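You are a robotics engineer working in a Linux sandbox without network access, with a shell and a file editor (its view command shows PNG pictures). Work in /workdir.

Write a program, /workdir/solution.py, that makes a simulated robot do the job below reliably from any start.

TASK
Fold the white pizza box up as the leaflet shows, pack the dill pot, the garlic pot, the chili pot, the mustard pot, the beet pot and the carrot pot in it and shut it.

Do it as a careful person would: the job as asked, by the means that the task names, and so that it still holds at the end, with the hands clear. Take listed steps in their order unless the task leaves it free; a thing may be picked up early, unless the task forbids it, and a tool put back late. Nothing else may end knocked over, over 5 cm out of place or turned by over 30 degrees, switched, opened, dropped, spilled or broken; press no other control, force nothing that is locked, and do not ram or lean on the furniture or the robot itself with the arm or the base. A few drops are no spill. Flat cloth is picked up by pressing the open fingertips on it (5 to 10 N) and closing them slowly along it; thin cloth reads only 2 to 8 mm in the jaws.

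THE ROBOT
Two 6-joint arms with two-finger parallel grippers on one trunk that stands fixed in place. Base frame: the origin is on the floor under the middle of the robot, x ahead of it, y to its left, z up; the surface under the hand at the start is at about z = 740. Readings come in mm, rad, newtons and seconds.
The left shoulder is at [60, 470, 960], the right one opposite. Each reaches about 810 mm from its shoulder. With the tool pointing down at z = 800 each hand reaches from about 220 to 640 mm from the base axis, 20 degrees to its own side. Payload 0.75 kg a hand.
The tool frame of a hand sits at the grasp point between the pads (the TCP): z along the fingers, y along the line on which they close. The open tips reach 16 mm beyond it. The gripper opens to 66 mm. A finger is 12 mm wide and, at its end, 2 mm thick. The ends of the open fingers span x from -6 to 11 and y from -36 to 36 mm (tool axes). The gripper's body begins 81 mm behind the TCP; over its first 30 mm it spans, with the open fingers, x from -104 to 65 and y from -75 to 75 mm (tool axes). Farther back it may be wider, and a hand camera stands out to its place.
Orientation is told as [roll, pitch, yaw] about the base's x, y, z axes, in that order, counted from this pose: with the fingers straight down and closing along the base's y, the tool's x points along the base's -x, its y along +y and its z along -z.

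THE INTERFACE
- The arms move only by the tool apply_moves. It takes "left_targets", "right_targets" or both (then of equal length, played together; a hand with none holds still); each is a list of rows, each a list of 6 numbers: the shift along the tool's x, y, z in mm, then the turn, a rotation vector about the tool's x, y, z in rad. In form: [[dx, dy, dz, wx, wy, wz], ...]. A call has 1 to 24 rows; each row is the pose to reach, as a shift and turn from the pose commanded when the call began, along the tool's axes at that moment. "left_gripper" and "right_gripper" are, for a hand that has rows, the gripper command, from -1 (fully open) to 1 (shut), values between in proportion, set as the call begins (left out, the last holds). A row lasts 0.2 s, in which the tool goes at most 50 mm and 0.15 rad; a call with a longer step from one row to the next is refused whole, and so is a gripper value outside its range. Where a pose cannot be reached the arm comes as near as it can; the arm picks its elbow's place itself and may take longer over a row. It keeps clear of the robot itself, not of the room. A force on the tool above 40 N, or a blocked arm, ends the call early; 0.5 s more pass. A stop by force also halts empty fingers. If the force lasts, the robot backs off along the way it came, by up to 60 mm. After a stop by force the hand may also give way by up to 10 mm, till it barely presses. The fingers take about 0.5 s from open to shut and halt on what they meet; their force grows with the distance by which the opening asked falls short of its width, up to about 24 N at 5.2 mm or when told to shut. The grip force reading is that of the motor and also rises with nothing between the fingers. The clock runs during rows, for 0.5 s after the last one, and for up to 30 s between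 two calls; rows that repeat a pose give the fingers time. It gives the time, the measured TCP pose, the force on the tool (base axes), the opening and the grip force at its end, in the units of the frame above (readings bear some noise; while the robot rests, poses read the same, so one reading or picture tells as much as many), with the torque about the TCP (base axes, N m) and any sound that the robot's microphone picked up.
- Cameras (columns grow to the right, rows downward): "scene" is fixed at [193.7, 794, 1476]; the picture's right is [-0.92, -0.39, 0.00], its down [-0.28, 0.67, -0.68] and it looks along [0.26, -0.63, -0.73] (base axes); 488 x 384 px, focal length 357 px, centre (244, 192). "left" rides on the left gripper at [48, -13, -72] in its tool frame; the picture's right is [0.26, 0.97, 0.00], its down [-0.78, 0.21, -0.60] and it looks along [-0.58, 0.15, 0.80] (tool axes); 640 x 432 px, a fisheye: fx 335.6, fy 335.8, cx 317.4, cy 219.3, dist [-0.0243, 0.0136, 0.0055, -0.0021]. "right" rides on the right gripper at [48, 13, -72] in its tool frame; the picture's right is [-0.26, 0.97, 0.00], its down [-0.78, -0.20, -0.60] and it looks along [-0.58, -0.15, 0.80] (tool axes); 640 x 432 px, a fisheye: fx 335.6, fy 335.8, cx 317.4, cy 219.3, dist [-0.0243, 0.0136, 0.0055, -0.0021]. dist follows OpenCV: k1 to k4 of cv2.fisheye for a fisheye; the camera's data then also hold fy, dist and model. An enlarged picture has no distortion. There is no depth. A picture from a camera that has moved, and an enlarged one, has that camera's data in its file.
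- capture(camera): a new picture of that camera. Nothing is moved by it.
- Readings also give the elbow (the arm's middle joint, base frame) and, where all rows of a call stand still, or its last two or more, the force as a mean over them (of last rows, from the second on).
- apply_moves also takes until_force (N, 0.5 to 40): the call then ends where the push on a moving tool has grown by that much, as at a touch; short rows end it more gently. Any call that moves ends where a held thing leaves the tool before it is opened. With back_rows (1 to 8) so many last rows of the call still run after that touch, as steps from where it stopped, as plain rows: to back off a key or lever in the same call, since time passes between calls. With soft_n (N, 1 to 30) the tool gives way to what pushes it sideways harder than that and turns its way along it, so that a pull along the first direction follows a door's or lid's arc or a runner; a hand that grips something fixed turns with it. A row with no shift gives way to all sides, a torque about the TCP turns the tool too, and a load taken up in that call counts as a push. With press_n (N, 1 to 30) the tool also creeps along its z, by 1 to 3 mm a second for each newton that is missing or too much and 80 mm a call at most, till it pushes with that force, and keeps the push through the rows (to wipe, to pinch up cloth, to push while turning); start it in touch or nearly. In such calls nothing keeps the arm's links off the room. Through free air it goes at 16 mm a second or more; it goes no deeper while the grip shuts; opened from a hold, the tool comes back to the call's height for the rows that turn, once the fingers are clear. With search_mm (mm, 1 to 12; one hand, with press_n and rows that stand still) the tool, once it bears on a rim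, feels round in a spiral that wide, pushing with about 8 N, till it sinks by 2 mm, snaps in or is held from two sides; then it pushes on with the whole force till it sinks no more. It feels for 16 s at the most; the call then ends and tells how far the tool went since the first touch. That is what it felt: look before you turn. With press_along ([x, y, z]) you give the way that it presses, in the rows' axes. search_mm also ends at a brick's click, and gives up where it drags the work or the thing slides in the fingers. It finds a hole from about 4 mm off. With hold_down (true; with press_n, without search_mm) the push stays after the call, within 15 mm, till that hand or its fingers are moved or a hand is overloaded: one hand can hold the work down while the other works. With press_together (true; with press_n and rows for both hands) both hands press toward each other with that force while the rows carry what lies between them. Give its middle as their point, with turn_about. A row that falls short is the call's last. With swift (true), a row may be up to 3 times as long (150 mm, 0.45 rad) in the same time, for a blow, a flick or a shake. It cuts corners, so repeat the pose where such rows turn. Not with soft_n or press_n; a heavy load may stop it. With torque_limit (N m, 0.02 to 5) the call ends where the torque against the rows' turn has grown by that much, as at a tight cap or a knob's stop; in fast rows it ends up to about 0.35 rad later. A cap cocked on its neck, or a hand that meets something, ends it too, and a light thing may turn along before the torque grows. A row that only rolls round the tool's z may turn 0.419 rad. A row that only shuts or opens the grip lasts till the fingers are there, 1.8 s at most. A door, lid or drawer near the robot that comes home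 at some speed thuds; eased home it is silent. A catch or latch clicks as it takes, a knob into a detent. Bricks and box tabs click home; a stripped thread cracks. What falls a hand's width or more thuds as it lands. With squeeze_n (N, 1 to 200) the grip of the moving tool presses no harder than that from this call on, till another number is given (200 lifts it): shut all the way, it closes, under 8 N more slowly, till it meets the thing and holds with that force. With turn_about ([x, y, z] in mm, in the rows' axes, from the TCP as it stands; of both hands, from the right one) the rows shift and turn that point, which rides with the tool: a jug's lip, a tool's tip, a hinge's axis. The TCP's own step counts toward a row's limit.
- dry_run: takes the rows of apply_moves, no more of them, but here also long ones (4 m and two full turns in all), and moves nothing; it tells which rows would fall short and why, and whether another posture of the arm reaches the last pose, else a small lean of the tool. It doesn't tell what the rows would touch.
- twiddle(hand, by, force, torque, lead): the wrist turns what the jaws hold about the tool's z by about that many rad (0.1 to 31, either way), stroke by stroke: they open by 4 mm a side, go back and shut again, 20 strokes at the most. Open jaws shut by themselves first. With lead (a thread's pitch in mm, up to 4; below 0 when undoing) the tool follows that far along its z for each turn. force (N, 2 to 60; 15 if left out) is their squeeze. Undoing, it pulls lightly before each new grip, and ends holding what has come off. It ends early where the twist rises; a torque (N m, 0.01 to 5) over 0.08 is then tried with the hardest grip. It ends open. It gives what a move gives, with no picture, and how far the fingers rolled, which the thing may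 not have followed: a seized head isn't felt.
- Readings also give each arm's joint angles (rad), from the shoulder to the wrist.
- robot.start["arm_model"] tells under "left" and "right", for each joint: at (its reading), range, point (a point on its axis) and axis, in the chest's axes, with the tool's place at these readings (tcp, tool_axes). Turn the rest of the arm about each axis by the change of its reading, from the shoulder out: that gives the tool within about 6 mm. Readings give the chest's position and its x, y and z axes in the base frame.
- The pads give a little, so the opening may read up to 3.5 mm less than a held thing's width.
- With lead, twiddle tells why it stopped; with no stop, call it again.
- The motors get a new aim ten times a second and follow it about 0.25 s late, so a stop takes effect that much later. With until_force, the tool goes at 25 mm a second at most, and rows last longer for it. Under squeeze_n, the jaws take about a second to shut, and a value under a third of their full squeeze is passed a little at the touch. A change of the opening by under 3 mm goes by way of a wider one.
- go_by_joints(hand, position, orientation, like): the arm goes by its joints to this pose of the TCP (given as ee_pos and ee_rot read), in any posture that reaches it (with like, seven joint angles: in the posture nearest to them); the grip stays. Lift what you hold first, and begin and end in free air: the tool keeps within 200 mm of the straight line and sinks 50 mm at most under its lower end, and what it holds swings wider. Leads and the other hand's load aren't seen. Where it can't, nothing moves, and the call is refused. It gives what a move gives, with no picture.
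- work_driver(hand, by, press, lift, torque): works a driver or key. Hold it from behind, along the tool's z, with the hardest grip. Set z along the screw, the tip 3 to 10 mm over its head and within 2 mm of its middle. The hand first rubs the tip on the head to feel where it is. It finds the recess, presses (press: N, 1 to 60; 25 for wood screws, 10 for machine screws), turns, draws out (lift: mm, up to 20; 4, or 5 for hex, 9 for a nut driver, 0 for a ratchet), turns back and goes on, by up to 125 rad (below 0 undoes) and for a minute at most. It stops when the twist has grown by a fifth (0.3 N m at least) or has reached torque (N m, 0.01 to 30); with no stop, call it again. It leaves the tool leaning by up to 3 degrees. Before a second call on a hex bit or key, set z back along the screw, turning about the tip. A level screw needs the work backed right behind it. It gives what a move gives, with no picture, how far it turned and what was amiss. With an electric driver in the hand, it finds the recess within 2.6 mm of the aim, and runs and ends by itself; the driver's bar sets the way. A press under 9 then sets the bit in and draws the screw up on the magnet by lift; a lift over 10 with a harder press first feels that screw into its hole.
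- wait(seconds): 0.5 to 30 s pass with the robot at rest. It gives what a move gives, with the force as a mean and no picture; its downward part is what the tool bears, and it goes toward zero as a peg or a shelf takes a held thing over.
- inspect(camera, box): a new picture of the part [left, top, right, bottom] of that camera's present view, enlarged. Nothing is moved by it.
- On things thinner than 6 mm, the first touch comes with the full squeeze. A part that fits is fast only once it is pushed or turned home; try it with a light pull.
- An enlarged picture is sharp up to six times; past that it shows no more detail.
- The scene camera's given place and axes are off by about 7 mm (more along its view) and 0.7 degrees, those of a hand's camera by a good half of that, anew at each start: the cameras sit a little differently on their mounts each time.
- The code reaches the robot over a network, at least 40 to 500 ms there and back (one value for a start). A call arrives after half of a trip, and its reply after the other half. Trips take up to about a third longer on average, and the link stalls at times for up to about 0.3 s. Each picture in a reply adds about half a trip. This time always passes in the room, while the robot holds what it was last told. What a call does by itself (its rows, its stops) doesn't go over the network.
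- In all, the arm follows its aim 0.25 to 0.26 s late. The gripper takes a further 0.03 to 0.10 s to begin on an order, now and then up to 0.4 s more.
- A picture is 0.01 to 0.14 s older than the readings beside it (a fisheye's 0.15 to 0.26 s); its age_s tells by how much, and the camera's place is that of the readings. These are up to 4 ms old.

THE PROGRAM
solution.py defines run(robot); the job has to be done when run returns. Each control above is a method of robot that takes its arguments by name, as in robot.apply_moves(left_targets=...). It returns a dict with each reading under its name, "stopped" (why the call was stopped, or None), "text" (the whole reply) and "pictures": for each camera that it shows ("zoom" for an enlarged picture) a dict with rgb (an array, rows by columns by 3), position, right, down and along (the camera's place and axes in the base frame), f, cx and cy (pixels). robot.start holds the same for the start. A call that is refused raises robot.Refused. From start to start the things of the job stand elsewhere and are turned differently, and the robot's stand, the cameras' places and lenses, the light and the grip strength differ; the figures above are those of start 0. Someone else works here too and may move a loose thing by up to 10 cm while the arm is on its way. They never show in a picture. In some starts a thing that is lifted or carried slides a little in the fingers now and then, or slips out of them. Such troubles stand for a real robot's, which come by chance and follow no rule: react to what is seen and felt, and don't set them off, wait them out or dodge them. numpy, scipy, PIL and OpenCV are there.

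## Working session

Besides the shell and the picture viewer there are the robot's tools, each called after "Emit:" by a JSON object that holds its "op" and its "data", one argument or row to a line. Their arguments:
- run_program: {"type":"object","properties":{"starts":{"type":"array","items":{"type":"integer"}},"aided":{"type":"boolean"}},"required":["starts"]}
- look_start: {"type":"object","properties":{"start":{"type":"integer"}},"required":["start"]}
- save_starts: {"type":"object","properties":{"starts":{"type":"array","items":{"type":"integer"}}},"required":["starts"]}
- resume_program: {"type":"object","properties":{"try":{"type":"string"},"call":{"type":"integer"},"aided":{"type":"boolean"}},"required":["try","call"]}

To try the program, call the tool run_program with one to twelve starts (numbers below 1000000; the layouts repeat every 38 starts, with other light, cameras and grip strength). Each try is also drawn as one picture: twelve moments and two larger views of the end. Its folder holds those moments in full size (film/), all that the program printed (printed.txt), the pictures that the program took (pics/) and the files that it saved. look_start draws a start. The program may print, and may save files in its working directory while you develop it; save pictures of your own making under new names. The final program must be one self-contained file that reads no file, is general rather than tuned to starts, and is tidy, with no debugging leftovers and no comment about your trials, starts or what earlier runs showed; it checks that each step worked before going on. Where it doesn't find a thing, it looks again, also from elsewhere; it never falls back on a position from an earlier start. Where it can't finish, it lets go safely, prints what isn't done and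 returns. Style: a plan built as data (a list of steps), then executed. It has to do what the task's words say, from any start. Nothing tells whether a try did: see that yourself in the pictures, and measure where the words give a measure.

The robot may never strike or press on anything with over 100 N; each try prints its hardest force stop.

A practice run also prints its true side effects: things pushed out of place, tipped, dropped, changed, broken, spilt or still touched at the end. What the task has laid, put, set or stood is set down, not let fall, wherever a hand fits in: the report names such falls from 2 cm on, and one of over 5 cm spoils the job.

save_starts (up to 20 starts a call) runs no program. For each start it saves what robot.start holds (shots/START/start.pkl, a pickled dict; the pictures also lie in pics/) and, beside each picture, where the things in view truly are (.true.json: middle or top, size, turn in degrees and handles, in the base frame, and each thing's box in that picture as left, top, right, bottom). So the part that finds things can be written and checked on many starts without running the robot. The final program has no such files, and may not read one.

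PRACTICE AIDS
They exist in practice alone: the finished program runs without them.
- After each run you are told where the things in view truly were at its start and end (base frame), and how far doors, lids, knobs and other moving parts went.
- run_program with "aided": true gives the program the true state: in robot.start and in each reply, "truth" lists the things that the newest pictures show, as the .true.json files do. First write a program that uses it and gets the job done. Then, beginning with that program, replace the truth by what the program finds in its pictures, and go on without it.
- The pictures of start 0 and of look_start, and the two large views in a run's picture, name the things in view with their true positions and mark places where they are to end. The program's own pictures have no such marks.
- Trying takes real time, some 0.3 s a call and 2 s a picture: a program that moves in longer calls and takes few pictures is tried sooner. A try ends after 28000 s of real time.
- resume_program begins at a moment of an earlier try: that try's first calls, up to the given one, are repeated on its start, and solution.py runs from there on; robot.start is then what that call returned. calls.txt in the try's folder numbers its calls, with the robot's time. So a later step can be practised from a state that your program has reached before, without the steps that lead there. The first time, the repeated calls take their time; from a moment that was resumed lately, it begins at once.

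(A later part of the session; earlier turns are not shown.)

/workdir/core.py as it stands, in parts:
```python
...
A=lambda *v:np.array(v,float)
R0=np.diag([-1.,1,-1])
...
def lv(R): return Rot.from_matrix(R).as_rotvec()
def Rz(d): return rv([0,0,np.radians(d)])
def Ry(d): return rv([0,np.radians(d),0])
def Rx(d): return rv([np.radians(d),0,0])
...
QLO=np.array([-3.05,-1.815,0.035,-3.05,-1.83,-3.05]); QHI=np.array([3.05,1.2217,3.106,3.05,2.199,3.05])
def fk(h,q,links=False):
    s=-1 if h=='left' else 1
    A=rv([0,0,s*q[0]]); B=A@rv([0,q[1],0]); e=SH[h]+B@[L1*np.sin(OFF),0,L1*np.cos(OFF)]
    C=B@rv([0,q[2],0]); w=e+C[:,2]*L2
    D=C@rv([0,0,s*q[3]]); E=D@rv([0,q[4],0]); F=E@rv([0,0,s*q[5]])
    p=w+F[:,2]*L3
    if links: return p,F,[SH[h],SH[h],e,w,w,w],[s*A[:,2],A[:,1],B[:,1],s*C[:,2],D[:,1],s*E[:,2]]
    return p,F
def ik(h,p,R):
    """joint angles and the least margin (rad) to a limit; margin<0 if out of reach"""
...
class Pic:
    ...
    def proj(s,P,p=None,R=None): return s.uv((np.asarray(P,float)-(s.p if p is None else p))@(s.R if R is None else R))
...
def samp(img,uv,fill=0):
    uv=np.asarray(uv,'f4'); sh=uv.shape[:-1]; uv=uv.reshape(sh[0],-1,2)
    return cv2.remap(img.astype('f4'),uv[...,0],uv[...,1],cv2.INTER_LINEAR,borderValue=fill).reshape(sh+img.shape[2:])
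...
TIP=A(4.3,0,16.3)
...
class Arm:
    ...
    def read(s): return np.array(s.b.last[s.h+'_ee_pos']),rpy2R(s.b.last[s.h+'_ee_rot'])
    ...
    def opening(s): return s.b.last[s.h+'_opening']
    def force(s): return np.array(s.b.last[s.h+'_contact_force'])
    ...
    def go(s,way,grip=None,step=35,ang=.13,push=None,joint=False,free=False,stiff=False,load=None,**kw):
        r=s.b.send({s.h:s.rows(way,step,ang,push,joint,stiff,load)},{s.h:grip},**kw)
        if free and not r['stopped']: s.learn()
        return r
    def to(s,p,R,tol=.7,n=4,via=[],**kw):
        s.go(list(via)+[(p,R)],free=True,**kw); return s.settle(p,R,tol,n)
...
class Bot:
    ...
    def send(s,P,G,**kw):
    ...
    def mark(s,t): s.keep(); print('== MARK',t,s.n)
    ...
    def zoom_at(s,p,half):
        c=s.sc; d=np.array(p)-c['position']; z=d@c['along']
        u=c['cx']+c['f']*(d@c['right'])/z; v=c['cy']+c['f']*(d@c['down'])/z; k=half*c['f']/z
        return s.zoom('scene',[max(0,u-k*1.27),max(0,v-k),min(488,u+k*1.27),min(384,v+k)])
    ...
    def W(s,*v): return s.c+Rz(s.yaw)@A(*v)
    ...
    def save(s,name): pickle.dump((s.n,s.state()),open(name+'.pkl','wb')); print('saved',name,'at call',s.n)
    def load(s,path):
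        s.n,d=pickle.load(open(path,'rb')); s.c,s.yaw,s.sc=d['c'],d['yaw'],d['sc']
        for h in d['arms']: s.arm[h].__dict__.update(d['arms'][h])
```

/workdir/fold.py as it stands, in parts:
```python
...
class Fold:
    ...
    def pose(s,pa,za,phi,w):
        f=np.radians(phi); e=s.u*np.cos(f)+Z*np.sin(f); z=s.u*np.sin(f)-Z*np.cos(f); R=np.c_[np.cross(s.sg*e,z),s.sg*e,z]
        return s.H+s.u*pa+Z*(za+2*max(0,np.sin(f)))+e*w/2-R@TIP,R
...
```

View /workdir/v/a.png

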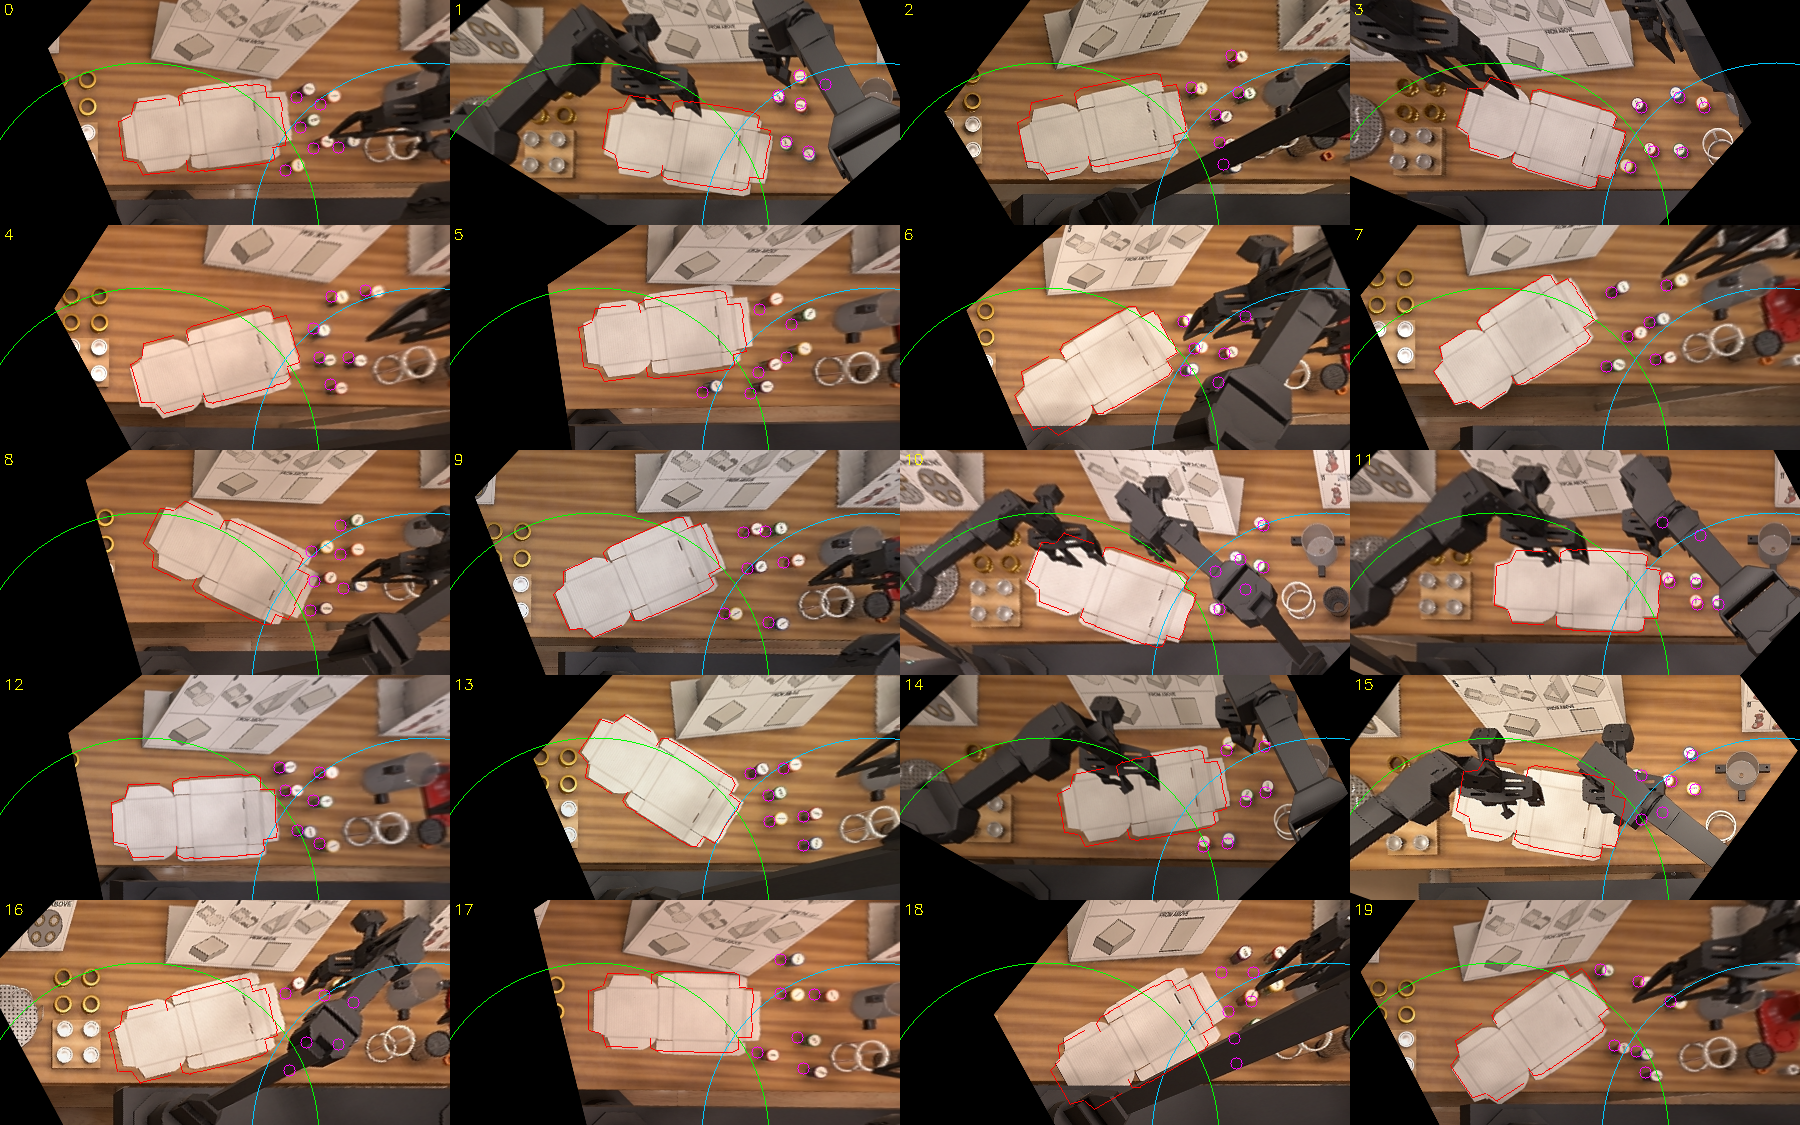

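```bash
cd /workdir; cat > solution.py <<'E'
import sys; sys.path.insert(0,'/workdir')
from fold import *
def run(robot):
    B=Bot(robot); B.load('/workdir/runs/014_start15/cal.pkl'); a=B.L
    c=B.sc; cp=A(*c['position']); al=A(*c['along']); print(cp,al)
    p=A(380,200,1000); d=p-cp; d/=np.linalg.norm(d); az=np.degrees(np.arctan2(d[1],d[0])); el=np.degrees(np.arcsin(-d[2]))
    print(az,el,np.linalg.norm(p-cp))
    for k,spin in enumerate((0,90)):
        R=Rz(az)@Ry(90-el)@R0@Rz(spin) if False else Rz(az)@Ry(el)@R0@Rz(spin)
        print(ik('left',p,R))
        a.to(p,R,joint=True,grip=-1); P,Q=a.pose(); z=B.zoom_at(P-Q[:,2]*40,95)
        pickle.dump((z,P,Q),open(f'f{k}.pkl','wb'))
E
```

```text
(no output)
```

Emit:
{"op": "resume_program", "data": {
  "try": "014_start15",
  "call": 24,
  "aided": true
}}

```text
start 15: the program ran to its end; ended at 65 s after 13 calls; force stops 0; side effects: none; picture: runs/026_start15/film.png
truly, at the start (base frame, mm): white pizza box middle [395.0, 236.0, 741.0], turned -11.0 degrees; dill pot middle [514.0, -20.0, 752.0], turned -24.0 degrees; white pizza box inside top [396.0, 237.0, 743.0], turned -11.0 degrees; garlic pot middle [583.0, -192.0, 752.0], turned -119.0 degrees; chili pot middle [393.0, -92.0, 752.0], turned 168.0 degrees; mustard pot middle [468.0, -202.0, 752.0], turned -83.0 degrees; beet pot middle [368.0, -21.0, 752.0], turned 66.0 degrees; carrot pot middle [496.0, -120.0, 752.0], turned 120.0 degrees; white pizza box front wall middle [374.0, 122.0, 741.0], turned to -0.0 degrees (shut 90.0, open 0.0); white pizza box wall top middle [369.0, 95.0, 741.0], turned to -0.0 degrees (shut 90.0, open 0.0); white pizza box left side middle [286.0, 256.0, 741.0], turned to 0.0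 degrees (shut 90.0, open 0.0); white pizza box left front ear middle [265.0, 140.0, 741.0], turned to -0.0 degrees (shut 90.0, open 0.0); white pizza box inner wall middle [364.0, 68.0, 741.0], turned to 0.0 degrees (shut 90.0, open 0.0); white pizza box right side middle [504.0, 215.0, 741.0], turned to 0.0 degrees (shut 90.0, open 0.0); white pizza box right front ear middle [482.0, 100.0, 741.0], turned to -0.0 degrees (shut 90.0, open 0.0); white pizza box back wall middle [416.0, 349.0, 741.0], turned to -0.0 degrees (shut 90.0, open 0.0)
truly, at the end (base frame, mm): white pizza box middle [395.0, 236.0, 741.0], turned -11.0 degrees; dill pot middle [514.0, -20.0, 752.0], turned -24.0 degrees; white pizza box inside top [396.0, 237.0, 743.0], turned -11.0 degrees; garlic pot middle [583.0, -192.0, 752.0], turned -119.0 degrees; chili pot middle [393.0, -92.0, 752.0], turned 168.0 degrees; mustard pot middle [468.0, -202.0, 752.0], turned -83.0 degrees; beet pot middle [368.0, -21.0, 752.0], turned 66.0 degrees; carrot pot middle [496.0, -120.0, 752.0], turned 120.0 degrees; white pizza box front wall middle [374.0, 122.0, 741.0], turned to -0.0 degrees (shut 90.0, open 0.0); white pizza box wall top middle [369.0, 95.0, 741.0], turned to -0.0 degrees (shut 90.0, open 0.0); white pizza box left side middle [286.0, 256.0, 741.0], turned to 0.0 degrees (shut 90.0, open 0.0); white pizza box right side middle [504.0, 215.0, 741.0], turned to 0.0 degrees (shut 90.0, open 0.0); white pizza box left front ear middle [265.0, 140.0, 741.0], turned to -0.0 degrees (shut 90.0, open 0.0); white pizza box inner wall middle [364.0, 68.0, 741.0], turned to 0.0 degrees (shut 90.0, open 0.0); white pizza box right front ear middle [482.0, 100.0, 741.0], turned to -0.0 degrees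 (shut 90.0, open 0.0); white pizza box back wall middle [416.0, 349.0, 741.0], turned to -0.0 degrees (shut 90.0, open 0.0)
truly, parts that move: white pizza box front wall turns from 90 (shut) to 0 (open) degrees: -0 at the start, -0 to -0 on the way, -0 at the end; white pizza box wall top turns from 90 (shut) to 0 (open) degrees: -0 at the start, -0 to -0 on the way, -0 at the end; white pizza box left side turns from 90 (shut) to 0 (open) degrees: 0 at the start, 0 to 0 on the way, 0 at the end; white pizza box left front ear turns from 90 (shut) to 0 (open) degrees: -0 at the start, -0 to -0 on the way, -0 at the end; white pizza box inner wall turns from 90 (shut) to 0 (open) degrees: 0 at the start, 0 to 0 on the way, 0 at the end; white pizza box right side turns from 90 (shut) to 0 (open) degrees: 0 at the start, 0 to 0 on the way, 0 at the end; white pizza box right front ear turns from 90 (shut) to 0 (open) degrees: -0 at the start, -0 to -0 on the way, -0 at the end; white pizza box back wall turns from 90 (shut) to 0 (open) degrees: -0 at the start, -0 to -0 on the way, -0 at the end
[ 165.7 -296.4 1646.6] [ 0.3  0.4 -0.9]
66.64974167714271 50.09786835770583 842.8695094734416
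(array([0.3, 0.2, 1.7, 0.9, 1.4, 1.2]), np.float64(0.8112071225514763))
(array([ 0.3,  0.2,  1.7,  0.9,  1.4, -0.3]), np.float64(0.8112071225514763))
```

```bash
cd /workdir; python3 -c "
from core import *
from PIL import Image
ims=[]
for k in (0,1):
    z,P,Q=pickle.load(open(f'runs/026_start15/f{k}.pkl','rb')); pic=Pic(z)
    ax=1-k; K=4
    us=np.arange(-90,90,1/K); zs=np.arange(-130,40,1/K); U,Zz=np.meshgrid(us,zs); X=np.zeros(U.shape+(3,)); X[...,ax]=U; X[...,2]=Zz
    im=samp(pic.rgb,pic.proj(P+X@Q.T)); im=(255*(im/255)**.5).astype('u1').copy()
    for u in range(-80,90,20): cv2.line(im,((u+90)*K,0),((u+90)*K,170*K),(0,255,0),1); cv2.putText(im,str(u),((u+90)*K,12),0,.4,(255,0,0))
    for u in range(-120,40,20): cv2.line(im,(0,(u+130)*K),(180*K,(u+130)*K),(0,255,0),1); cv2.putText(im,str(u),(0,(u+130)*K),0,.4,(255,0,0))
    ims.append(im)
Image.fromarray(np.hstack(ims)).save('v/a.png')"
```

```text
(no output)
```

View /workdir/v/a.png

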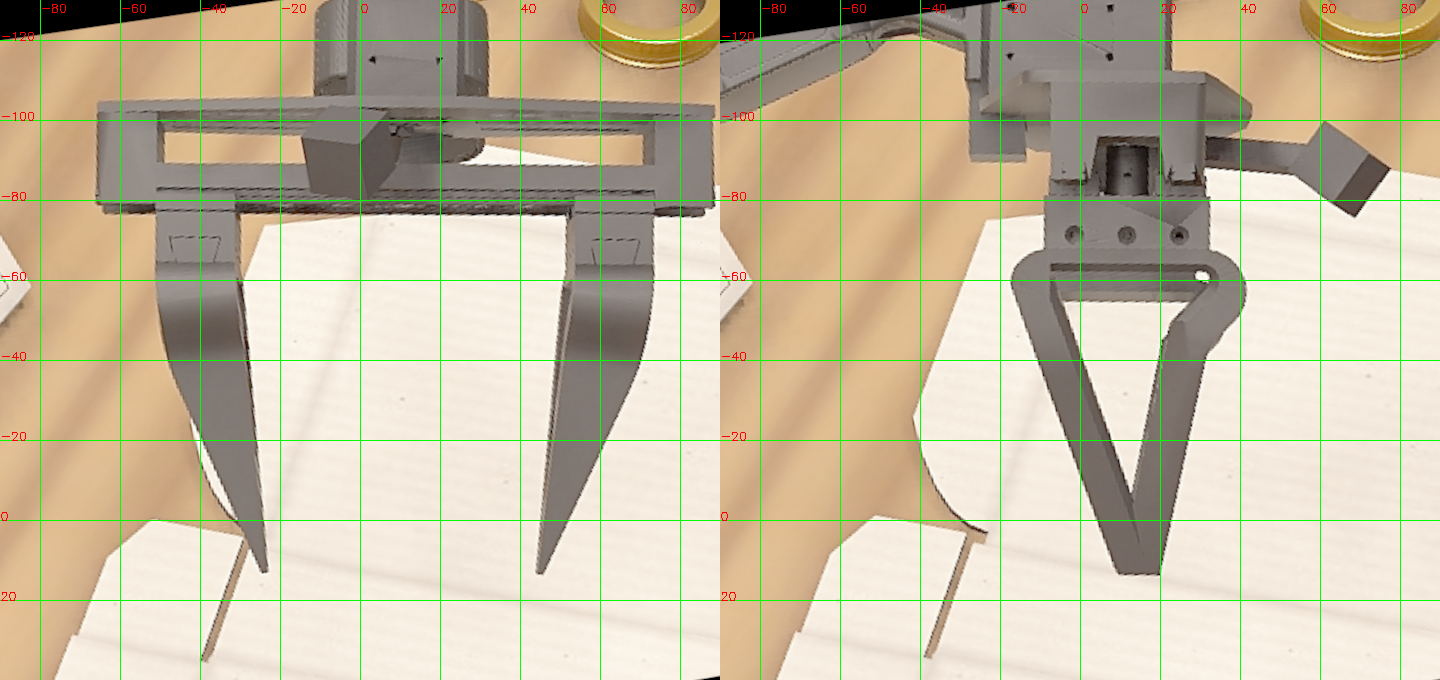

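```bash
cd /workdir; cat runs/023_start15/printed.txt | cut -c1-150; echo; tail -22 runs/024_start15/printed.txt | cut -c1-150
```

```text
hook A [-9.4  2.7] B [21.9 20.1] phi 29.0 w 35.8 0.1 F [10.3 21.6] d 30 [5.0] -10 
open A [-17.    3.1] B [32.  29.6] phi 28.3 w 55.7 0.1 F [-2.2  9.4] d 14 [5.0] -17 
sq A [-9.3  2. ] B [35.9 -0.2] phi -2.8 w 45.3 14.3 F [-0.9 19.4] d 14 [4.3] -11 
lean A [-13.8   3.6] B [17.2 35.4] phi 45.8 w 44.4 14.9 F [ 3.5 29.5] d 29 [53.1] -13 
open A [-14.6   4.1] B [22.7 43.1] phi 46.2 w 54.0 0.1 F [ 1.4 17.1] d 13 [24.5] -13 
sq A [-11.8   2.2] B [28.4  0.4] phi -2.5 w 40.2 14.4 F [ 0.3 18.8] d 14 [25.0] -12 
lean A [-15.3   4.1] B [11.3 31.2] phi 45.6 w 38.0 13.6 F [ 2.9 28.5] d 30 [75.3] -13 
open A [-17.5   3.5] B [19.6 41.6] phi 45.9 w 53.2 0.1 F [ 1.5 19. ] d 14 [39.1] -13 
sq A [-13.1   2.4] B [21.   0.5] phi -3.1 w 34.2 7.2 F [-7.4 22.2] d 15 [41.4] -11 
clamp A [-6.5  2.6] B [-4.6  2.6] phi 0.1 w 1.9 30.2 F [ 7.7 10.2] d 8 [89.1] -4 
90 A [-7.3  2.5] B [-5.5  2.6] phi 5.9 w 1.8 29.5 F [ 6.5 10.5] d 8 [94.4] -5 
rest A [-7.2  5. ] B [42.9  4.9] phi -0.1 w 50.1 0.4 F [-3.6  0.8] d 0 [47.1] -7 
90 A [-5.3  5.3] B [-3.3  5.5] phi 6.2 w 2.0 30.0 F [4.9 6.7] d 10 [95.0] -3 
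rest60s A [-4.7  4.6] B [45.5  4.6] phi -0.0 w 50.2 0.1 F [-4.2  1.2] d 0 [54.9] -3 
lean A [-5.6  2.7] B [-3.9  4.3] phi 44.4 w 2.4 29.3 F [-2.2 23.2] d 19 [127.4] -2 
rest A [-2.7  4.3] B [47.2  4.1] phi -0.2 w 49.9 0.1 F [-2.9  0.5] d 0 [67.9] 0 
wide A [-44.9   6.3] B [21.3  6. ] phi -0.3 w 66.2 0.0 F [-0.7  1.4] d 0 [67.9] 4 
== MARK wide 91
p A [-47.2   2.5] B [18.9  1.7] phi -0.7 w 66.2 0.1 F [ 0.3 20.1] d 14 [67.8] 4 
lean A [-49.2   3.7] B [-3.8 48.3] phi 44.5 w 63.7 0.1 F [-2.4 25.1] d 29 [95.4] 3 
50 A [-48.1   3.7] B [-13.9  37.1] phi 44.4 w 47.8 0.0 F [ 0.1 22.1] d 25 [67.9] 4 
40 A [-47.4   3.6] B [-20.5  30.1] phi 44.6 w 37.7 0.0 F [-1.2 20.5] d 24 [67.8] 5 
30 A [-46.6   3.5] B [-26.9  22.9] phi 44.4 w 27.6 0.0 F [ 2.  18.5] d 24 [67.8] 5 
22 A [-45.9   3.4] B [-31.8  17.4] phi 44.8 w 19.8 0.1 F [-0.9 21.9] d 25 [67.8] 5 
14 A [-45.4   3.6] B [-37.   11.9] phi 44.6 w 11.8 0.1 F [-3.8 23.3] d 23 [67.8] 6 
8 A [-45.    3.5] B [-40.8   7.5] phi 44.4 w 5.8 0.1 F [-3.2 20.6] d 21 [67.8] 6 
o A [-52.7  12.3] B [-6.5 59. ] phi 45.2 w 65.7 0.1 F [-0.9 -1.9] d 21 [67.7] 3 
end A [-52.7  85.2] B [ -6.6 131.9] phi 45.4 w 65.7 0.0 F [ 0.4 -1.3] d 21 [67.7] 3 

rest 84.1
Traceback (most recent call last):
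  File "solution.py", line 26, in run
    f.d=8; f.press([f.pose(f.tip(-1)[0],6,ph,3)],'track'); say('rev'); rest('rest')
           ~~~~~~~^^^^^^^^^^^^^^^^^^^^^^^^^^^^^^^^^^^^^^^
  File "/workdir/fold.py", line 22, in press
    return s.a.go(way,load=(-s.d*Z-s.lat*s.u,TIP+[0,-s.sg*s.a.opening()/2,0]),stiff=mode,**kw)
           ~~~~~~^^^^^^^^^^^^^^^^^^^^^^^^^^^^^^^^^^^^^^^^^^^^^^^^^^^^^^^^^^^^^^^^^^^^^^^^^^^^^
  File "/workdir/core.py", line 174, in go
    r=s.b.send({s.h:s.rows(way,step,ang,push,joint,stiff,load)},{s.h:grip},**kw)
                    ~~~~~~^^^^^^^^^^^^^^^^^^^^^^^^^^^^^^^^^^^^
  File "/workdir/core.py", line 153, in rows
    qs+=[s.solve(p+(pp-p)*i/k,R@rv(w*i/k)) for i in range(1,k+1)]
         ~~~~~~~^^^^^^^^^^^^^^^^^^^^^^^^^^
  File "/workdir/core.py", line 142, in solve
    if (q>QHI-.005).any() or (q<QLO).any(): raise RuntimeError(f'{s.h} limit {p} {np.degrees(q)}')
                                            ^^^^^^^^^^^^^^^^^^^^^^^^^^^^^^^^^^^^^^^^^^^^^^^^^^^^^^
RuntimeError: left limit [464.1 222.8 755.2] [ 26.5  74.   30.2  14.6 113.7 -73.2]
```

```bash
cd /workdir; cat > ops.py <<'E'
from core import *
Z=A(0,0,1)
def G(w): return float(np.clip(1-2*w/66,-1,1))
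def U(d): return A(np.cos(np.radians(d)),np.sin(np.radians(d)),0)
def tpose(B):
    b=B.T['box']; c=A(*b['centre']); P=[(A(0,0,0),c)]
    for n,q in (('left side',(-86.5,0)),('right side',(86.5,0)),('front wall',(0,-91.7)),('back wall',(0,91.6))):
        if n in B.T:
            w=A(*B.T[n]['pivot'])
            if np.linalg.norm((c+Rz(b['yaw'])@A(*q,0)-w)[:2])<2.2: P.append((A(*q,0),w))
    m=np.array([p[0] for p in P]); w=np.array([p[1] for p in P]); mm=m-m.mean(0); ww=w-w.mean(0)
    y0=np.radians(b['yaw']); k=4000
    yaw=np.degrees(np.arctan2((mm[:,0]*ww[:,1]-mm[:,1]*ww[:,0]).sum()+k*np.sin(y0),(mm[:,:2]*ww[:,:2]).sum()+k*np.cos(y0)))
    return w.mean(0)-Rz(yaw)@m.mean(0),yaw
def tsync(B):
    c,y=tpose(B)
    if 'off' not in B.x: B.x['off']=(B.c-Rz(B.yaw-y)@c,B.yaw-y)
    t,d=B.x['off']; B.c[:2]=(Rz(d)@c+t)[:2]; B.yaw=y+d
class Site:
    """A frame on the box: finger A is planted, finger B lies in direction `head` from it."""
    def __init__(s,B,h,az,names=(),sg=None,a=None,z=0):
        s.B=B; s.a=a or B.L; s.h=h; s.az=az; s.names=names; s.d=0; s.lat=0; s.z=z; s.head=0; s.pitch=0; s.sync(); s.sg=sg or s.pick(); s.verbose=True
    def sync(s): s.H=s.B.W(*s.h,s.z); s.Q=Rz(s.B.yaw+s.az); s.u=s.Q[:,0]
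    def pick(s,head=0):
        m=[]
        for s.sg in (1,-1):
            q,_=ik(s.a.h,*s.pose((0,0,10),10,30,head)); m.append(abs(q[5]))
        return (1,-1)[int(np.argmin(m))]
    def pose(s,P,phi,w,head=None,pitch=None):
        head=s.head if head is None else head; pitch=s.pitch if pitch is None else pitch
        M=s.Q@Rz(head)@Ry(-phi)@Rx(pitch); e=M[:,0]; z=-M[:,2]; R=np.c_[np.cross(s.sg*e,z),s.sg*e,z]
        lift=2*max(0,np.sin(np.radians(phi)))+5.5*abs(np.sin(np.radians(pitch)))
        return s.H+s.Q@A(*P)+Z*lift+e*w/2-R@TIP,R
    def tip(s,k=-1): return s.Q.T@(s.a.tip(k*s.sg)-s.H)
    def here(s,z=3): t=s.tip(); return A(t[0],t[1],z)
    def phi(s): return np.degrees(np.arcsin(s.sg*s.a.pose()[1][2,1]))
    def say(s,t):
        if not s.verbose: return
        a=s.a; B=s.B; c,y=tpose(B); t0,d=B.x['off']; c=Rz(d)@c+t0; H=c+Rz(y+d)@A(*s.h,0); r=lambda v:' '.join('%.0f'%x for x in v)
        print(f"{B.n} {t}: A {r(s.tip())} B {r(s.tip(1))} ph {s.phi():.0f} w {a.opening():.0f}/{B.last[a.h+'_gripper_force']:.0f} F {r(s.Q.T@a.force())} |",r([B.T[n]['now'] if n in B.T else -999 for n in s.names]),'|',r((s.Q.T@(H-s.H))[:2]),'%.0f'%(y+d-B.yaw),B.T['box']['tilt'] or '')
    def press(s,way,mode=True,**kw):
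        return s.a.go(way,load=(-s.d*Z-s.lat*s.u,TIP+[0,-s.sg*s.a.opening()/2,0]),stiff=mode,**kw)
    def fb(s,F,lat=None,k=.7):
        f=s.a.force(); s.d=np.clip(s.d+k*(F-f[2]),-5,40)
        if lat is not None: s.lat=np.clip(s.lat+.5*(lat-f@s.u),-6,14)
    def hover(s,P,phi,w,z=80):
        a=s.a; p,R=a.pose(); via=[]
        if a.tip()[2]<s.H[2]+z-5: a.go([(p+Z*(s.H[2]+z-a.tip()[2]),R)])
        a.to(*s.pose((P[0],P[1],z),phi,w),joint=True,grip=G(w),squeeze_n=200,tol=2,n=1)
    def plant(s,P,phi,w,F=9):
        a=s.a; s.d=s.lat=0
        a.to(*s.pose((P[0],P[1],P[2]+5),phi,w),step=15,grip=G(w),squeeze_n=200)
        a.go([s.pose(P,phi,w)],step=2); s.d=F*.45; s.press([s.pose(P,phi,w)]); s.say('plant')
    def lean(s,phis,F,lat,wmin=-1):
        for phi in phis:
            w=s.a.opening(); s.fb(F,lat); s.press([s.pose(s.here(),phi,w)],'track',ang=.05)
            if s.a.opening()<wmin: s.say('slip'); return False
        s.say('lean'); return True
    def hook(s,L,sq=17,F=24,lat=8,phis=(1,6,14,22,30,38,46),a0=7):
        a=s.a; w=L+a0+4; s.plant((-a0,0,3),-3,w)
        s.fb(9); s.press([s.pose((1-a0,0,3),-3,w-8)]*4,grip=G(w-16),squeeze_n=7)
        w=a.opening(); P=s.here(); s.lat=3
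        s.fb(F); s.press([s.pose(P,-3.5,w),s.pose(P,-1.5,w)],'track')
        s.fb(F,lat); s.press([s.pose(P,-1.5,w)]*3,grip=G(L-9),squeeze_n=sq); s.say('squeeze')
        return s.lean(phis,F,lat,L-6)
    def regrip(s,L,top=46):
        a=s.a; s.lat=0; s.d-=16; w=min(66,L+9); P=s.here(); ph=s.phi()
        s.press([s.pose(P,ph,a.opening())]); s.press([s.pose(P,ph,w)]*2,grip=G(w)); s.say('open')
        s.press([s.pose(P,-2,w)],'track')
        s.fb(20); s.press([s.pose(P,-2,L-3)]*4,grip=G(L-16),squeeze_n=16); s.say('sq')
        if a.opening()<L-13: return True
        s.lean((5,15,30,top),22,4,L-12); return False
    def raise_(s,L,a0=7):
        s.hover((-a0,0),-3,L+a0+4); s.hook(L,a0=a0)
        for k in range(5):
            if s.regrip(L): break
        P=s.here(); s.d=8; s.press([s.pose(P,0,3)]*3,grip=1,squeeze_n=200); s.say('clamp')
    def let_go(s,w=50,z=7):
        P=s.here(); s.d=s.lat=0; s.press([s.pose(P+Z,s.phi(),s.a.opening())]); P[2]=z
        s.a.go([s.pose(P,s.phi(),w)]*2,grip=G(w)); s.say('go')
    def over(s,a0,steps,F=18):
        s.plant((-a0,0,3),0,66,F=20)
        for ph,w in steps:
            s.fb(F); s.press([s.pose(s.here(),ph,w)]*2,'track',grip=G(w),ang=.08); s.say('over')
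E
cat > solution.py <<'E'
import sys; sys.path.insert(0,'/workdir')
from ops import *
def side(B,m):
    tsync(B); f=Site(B,(m*86.5,0),0 if m>0 else 180,['right side' if m>0 else 'left side'])
    f.raise_(47.9); f.lean((15,35),14,0); f.lean((15,0),10,0); f.let_go()
    tsync(B); f.sync()
    f.over(35,((15,56),(30,44),(40,33),(42,26)))
    p,R=f.a.pose(); f.a.go([(p+Z*4,R)]); f.a.go([f.pose((-38,0,8),42,66)]*2,grip=-1); f.a.go([f.pose((-38,0,80),30,66)]); f.say('end')
def run(robot):
    B=Bot(robot); B.load('/workdir/runs/014_start15/cal.pkl'); a=B.L
    side(B,1); B.mark('r'); side(B,-1); B.mark('sides')
E
```

```text
(no output)
```

Emit:
{"op": "resume_program", "data": {
  "try": "014_start15",
  "call": 24,
  "aided": true
}}

```text
start 15: the program crashed; ended at 131 s after 61 calls; force stops 1, the hardest at 40 N; side effects: none; picture: runs/027_start15/film.png
truly, at the start (base frame, mm): white pizza box middle [395.0, 236.0, 741.0], turned -11.0 degrees; dill pot middle [514.0, -20.0, 752.0], turned -24.0 degrees; white pizza box inside top [396.0, 237.0, 743.0], turned -11.0 degrees; garlic pot middle [583.0, -192.0, 752.0], turned -119.0 degrees; chili pot middle [393.0, -92.0, 752.0], turned 168.0 degrees; mustard pot middle [468.0, -202.0, 752.0], turned -83.0 degrees; beet pot middle [368.0, -21.0, 752.0], turned 66.0 degrees; carrot pot middle [496.0, -120.0, 752.0], turned 120.0 degrees; white pizza box front wall middle [374.0, 122.0, 741.0], turned to -0.0 degrees (shut 90.0, open 0.0); white pizza box wall top middle [369.0, 95.0, 741.0], turned to -0.0 degrees (shut 90.0, open 0.0); white pizza box left side middle [286.0, 256.0, 741.0], turned to 0.0 degrees (shut 90.0, open 0.0); white pizza box left front ear middle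 [265.0, 140.0, 741.0], turned to -0.0 degrees (shut 90.0, open 0.0); white pizza box inner wall middle [364.0, 68.0, 741.0], turned to 0.0 degrees (shut 90.0, open 0.0); white pizza box right side middle [504.0, 215.0, 741.0], turned to 0.0 degrees (shut 90.0, open 0.0); white pizza box right front ear middle [482.0, 100.0, 741.0], turned to -0.0 degrees (shut 90.0, open 0.0); white pizza box back wall middle [416.0, 349.0, 741.0], turned to -0.0 degrees (shut 90.0, open 0.0)
truly, at the end (base frame, mm): white pizza box middle [335.0, 258.0, 742.0], turned -9.0 degrees; dill pot middle [514.0, -20.0, 752.0], turned -24.0 degrees; white pizza box inside top [335.0, 260.0, 743.0], turned -9.0 degrees; garlic pot middle [583.0, -192.0, 752.0], turned -119.0 degrees; chili pot middle [393.0, -92.0, 752.0], turned 168.0 degrees; mustard pot middle [468.0, -202.0, 752.0], turned -83.0 degrees; beet pot middle [368.0, -21.0, 752.0], turned 66.0 degrees; carrot pot middle [496.0, -120.0, 752.0], turned 120.0 degrees; white pizza box left side middle [226.0, 276.0, 742.0], turned to 0.3 degrees (shut 90.0, open 0.0); white pizza box left front ear middle [207.0, 160.0, 742.0], turned to 0.1 degrees (shut 90.0, open 0.0); white pizza box left back ear middle [245.0, 390.0, 742.0], turned to 0.4 degrees (shut 90.0, open 0.0); white pizza box front wall middle [317.0, 144.0, 742.0], turned to 0.2 degrees (shut 90.0, open 0.0); white pizza box back wall middle [354.0, 373.0, 742.0], turned to -0.0 degrees (shut 90.0, open 0.0); white pizza box wall top middle [312.0, 117.0, 742.0], turned to -0.1 degrees (shut 90.0, open 0.0); white pizza box inner wall middle [308.0, 90.0, 742.0], turned to -0.1 degrees (shut 90.0, open 0.0); white pizza box right side middle [436.0, 242.0,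 760.0], turned to 49.5 degrees (shut 90.0, open 0.0)
truly, parts that move: white pizza box front wall turns from 90 (shut) to 0 (open) degrees: -0 at the start, -0 to 0.5 on the way, 0.2 at the end; white pizza box wall top turns from 90 (shut) to 0 (open) degrees: -0 at the start, -0.1 to -0 on the way, -0.1 at the end; white pizza box left side turns from 90 (shut) to 0 (open) degrees: 0 at the start, 0 to 0.3 on the way, 0.3 at the end; white pizza box left front ear turns from 90 (shut) to 0 (open) degrees: -0 at the start, -0 to 0.1 on the way, 0.1 at the end; white pizza box inner wall turns from 90 (shut) to 0 (open) degrees: 0 at the start, -0.1 to 0 on the way, -0.1 at the end; white pizza box right side turns from 90 (shut) to 0 (open) degrees: 0 at the start, 0 to 99.3 on the way, 49.5 at the end; white pizza box right front ear turns from 90 (shut) to 0 (open) degrees: -0 at the start, -0.1 to -0 on the way, -0.1 at the end; white pizza box back wall turns from 90 (shut) to 0 (open) degrees: -0 at the start, -0 to 0.3 on the way, -0 at the end
F 5 -1 2 | 48 | 2 2 -1 
63 lean: A -15 2 4 B 9 3 21 ph 34 w 30/0 F 5 -2 7 | 83 | -14 7 1 
65 lean: A -15 5 2 B 14 5 3 ph 0 w 30/0 F 0 -1 12 | 51 | -15 8 0 
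67 go: A -18 6 9 B 32 6 8 ph -1 w 50/0 F -3 1 1 | 42 | -16 9 0 
74 plant: A -38 1 3 B 27 1 2 ph -0 w 66/0 F 2 0 14 | 42 | -6 0 -1 
75 over: A -43 2 3 B 11 3 17 ph 14 w 56/0 F 5 -2 5 | 68 | -13 2 0 
76 over: A -48 5 4 B -11 6 25 ph 29 w 43/0 F 5 -2 10 | 73 | -36 6 0 
77 over: A -53 9 4 B -30 9 23 ph 39 w 30/0 F 7 -2 26 | 88 | -51 8 0 
78 over: A -58 12 4 B -40 12 19 ph 41 w 24/0 F 7 -1 20 | 99 | -55 10 0 
81 end: A -39 1 85 B 18 1 117 ph 30 w 66/0 F -0 -0 -3 | 50 | -47 5 1 
== MARK r 81
   TXT 84 left hand out of reach, approached as far as the arm can: row 2 (row 2: the arm would meet the robot's body; short by 6.0 mm and 0.0 rad)
Traceback (most recent call last):
  File "solution.py", line 11, in run
    side(B,1); B.mark('r'); side(B,-1); B.mark('sides')
                            ~~~~^^^^^^
  File "solution.py", line 5, in side
    f.raise_(47.9); f.lean((15,35),14,0); f.lean((15,0),10,0); f.let_go()
    ~~~~~~~~^^^^^^
  File "/workdir/ops.py", line 74, in raise_
    s.hover((-a0,0),-3,L+a0+4); s.hook(L,a0=a0)
                                ~~~~~~^^^^^^^^^
  File "/workdir/ops.py", line 60, in hook
    a=s.a; w=L+a0+4; s.plant((-a0,0,3),-3,w)
                     ~~~~~~~^^^^^^^^^^^^^^^^
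  File "/workdir/ops.py", line 52, in plant
    a.to(*s.pose((P[0],P[1],P[2]+5),phi,w),step=15,grip=G(w),squeeze_n=200)
    ~~~~^^^^^^^^^^^^^^^^^^^^^^^^^^^^^^^^^^^^^^^^^^^^^^^^^^^^^^^^^^^^^^^^^^^
  File "/workdir/core.py", line 178, in to
    s.go(list(via)+[(p,R)],free=True,**kw); return s.settle(p,R,tol,n)
                                                   ~~~~~~~~^^^^^^^^^^^
  File "/workdir/core.py", line 187, in settle
    s.b.send({s.h:[fk(s.h,np.clip(c,QLO,QHI))]},{})
    ~~~~~~~~^^^^^^^^^^^^^^^^^^^^^^^^^^^^^^^^^^^^^^^
  File "/workdir/core.py", line 226, in send
    s.last=r=s.r.apply_moves(**k); s.n+=1; s.upd(r)
             ~~~~~~~~~~~~~~~^^^^^
Refused: row 1 steps farther than a row can; nothing moved
```

```bash
cd /workdir; head -32 runs/027_start15/printed.txt | cut -c1-170; python3 -c "
from PIL import Image; print(Image.open('runs/027_start15/film.png').size)"
```

```text
32 plant: A -7 0 3 B 52 0 -0 ph -3 w 59/0 F -2 0 9 | 0 | 0 0 0 
35 squeeze: A -5 1 2 B 46 1 1 ph -1 w 51/14 F 8 -1 18 | 2 | -1 0 0 
   TXT 40 stopped in row 3 (left hand): the held thing left the tool; the commanded pose is now the measured one
40 slip: A -4 -0 5 B 32 0 22 ph 24 w 40/0 F -3 1 2 | 6 | -6 1 1 
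42 open: A -5 1 3 B 45 1 26 ph 24 w 55/0 F -1 1 18 | 6 | -7 1 0 
44 sq: A -3 1 2 B 42 1 0 ph -3 w 45/14 F -1 -1 22 | 6 | -6 1 0 
48 lean: A -6 -1 4 B 25 -1 35 ph 46 w 44/14 F 0 -1 30 | 54 | -6 1 1 
50 open: A -7 -0 4 B 31 -0 42 ph 46 w 54/0 F 0 -0 18 | 25 | -7 1 1 
52 sq: A -4 -0 2 B 37 -0 0 ph -3 w 41/14 F -4 1 22 | 25 | -5 1 1 
56 lean: A -8 -2 4 B 19 -2 31 ph 45 w 38/14 F 2 -0 28 | 76 | -7 2 1 
58 open: A -9 -2 4 B 29 -2 42 ph 46 w 54/0 F -1 0 17 | 38 | -7 2 1 
60 sq: A -4 -2 2 B 30 -2 0 ph -3 w 34/7 F -7 1 21 | 40 | -4 1 1 
   TXT 61 stopped in row 1 (left hand): the force on the tool passed its limit at 40 N (the readings are from after the stop); the commanded pose is now the measured one
61 clamp: A 0 -2 3 B 30 -2 1 ph -3 w 30/0 F 5 -1 2 | 48 | 2 2 -1 
63 lean: A -15 2 4 B 9 3 21 ph 34 w 30/0 F 5 -2 7 | 83 | -14 7 1 
65 lean: A -15 5 2 B 14 5 3 ph 0 w 30/0 F 0 -1 12 | 51 | -15 8 0 
67 go: A -18 6 9 B 32 6 8 ph -1 w 50/0 F -3 1 1 | 42 | -16 9 0 
74 plant: A -38 1 3 B 27 1 2 ph -0 w 66/0 F 2 0 14 | 42 | -6 0 -1 
75 over: A -43 2 3 B 11 3 17 ph 14 w 56/0 F 5 -2 5 | 68 | -13 2 0 
76 over: A -48 5 4 B -11 6 25 ph 29 w 43/0 F 5 -2 10 | 73 | -36 6 0 
77 over: A -53 9 4 B -30 9 23 ph 39 w 30/0 F 7 -2 26 | 88 | -51 8 0 
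78 over: A -58 12 4 B -40 12 19 ph 41 w 24/0 F 7 -1 20 | 99 | -55 10 0 
81 end: A -39 1 85 B 18 1 117 ph 30 w 66/0 F -0 -0 -3 | 50 | -47 5 1 
== MARK r 81
   TXT 84 left hand out of reach, approached as far as the arm can: row 2 (row 2: the arm would meet the robot's body; short by 6.0 mm and 0.0 rad)
Traceback (most recent call last):
  File "solution.py", line 11, in run
    side(B,1); B.mark('r'); side(B,-1); B.mark('sides')
(1280, 1000)
```

View /workdir/runs/027_start15/film.png

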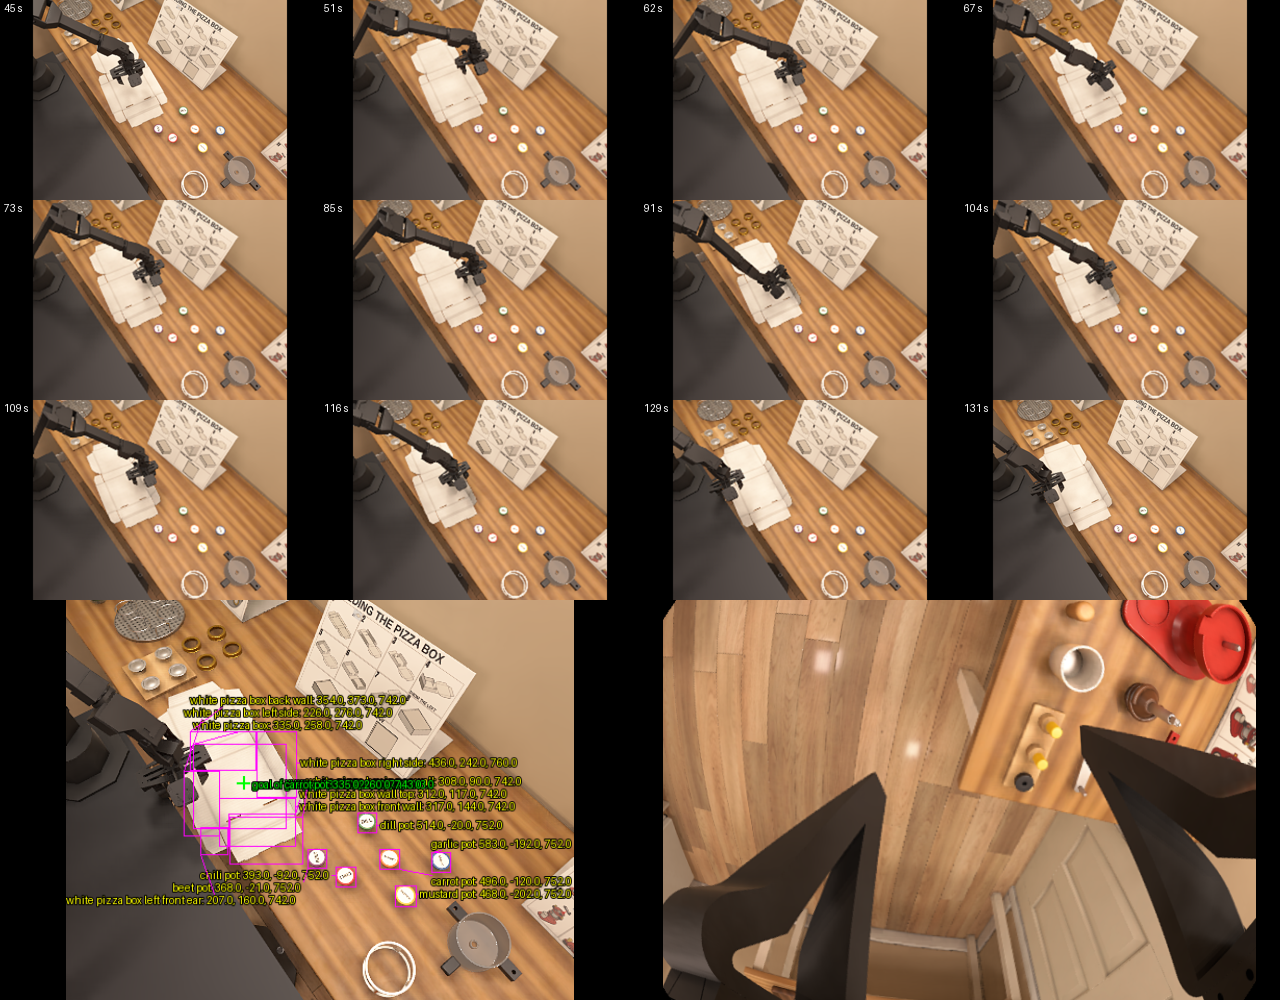

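```bash
cd /workdir; python3 - <<'E'
s=open('ops.py').read()
s=s.replace("""        P=s.here(); s.d=8; s.press([s.pose(P,0,3)]*3,grip=1,squeeze_n=200); s.say('clamp')
""","""        s.d=16; s.lat=0; s.press([s.pose(s.here(),7,s.a.opening())],'track'); s.say('up')
        for w in (22,10,2):
            s.press([s.pose(s.here(),10,w)]*2,'track',grip=G(w-2),squeeze_n=200); s.say('clamp')
""")
s=s.replace("""    def over(s,a0,steps,F=18):
        s.plant((-a0,0,3),0,66,F=20)
        for ph,w in steps:
            s.fb(F); s.press([s.pose(s.here(),ph,w)]*2,'track',grip=G(w),ang=.08); s.say('over')
""","""    def over(s,a0,steps,F=22):
        s.plant((-a0,0,3),1,66,F=35); P=s.here(); s.d=F
        for ph,w in steps:
            s.press([s.pose(P,ph,s.a.opening())],'track',ang=.08); s.fb(F,k=.4)
            s.press([s.pose(P,ph,w)]*2,'track',grip=G(w)); s.say('over'); s.fb(F,k=.4)
""")
open('ops.py','w').write(s)
s=open('core.py').read()
s=s.replace("s.b.send({s.h:[fk(s.h,np.clip(c,QLO,QHI))]},{})","""P,Q=fk(s.h,np.clip(c,QLO,QHI))
            if np.linalg.norm(P-s.cmd[0])>45 or np.linalg.norm(lv(Q@s.cmd[1].T))>.14: return False
            s.b.send({s.h:[(P,Q)]},{})""")
open('core.py','w').write(s)
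E
sed -i 's/f.over(35,((15,56),(30,44),(40,33),(42,26)))/f.over(36,((10,56),(25,46),(38,36),(42,28)))/' solution.py
```

```text
(no output)
```

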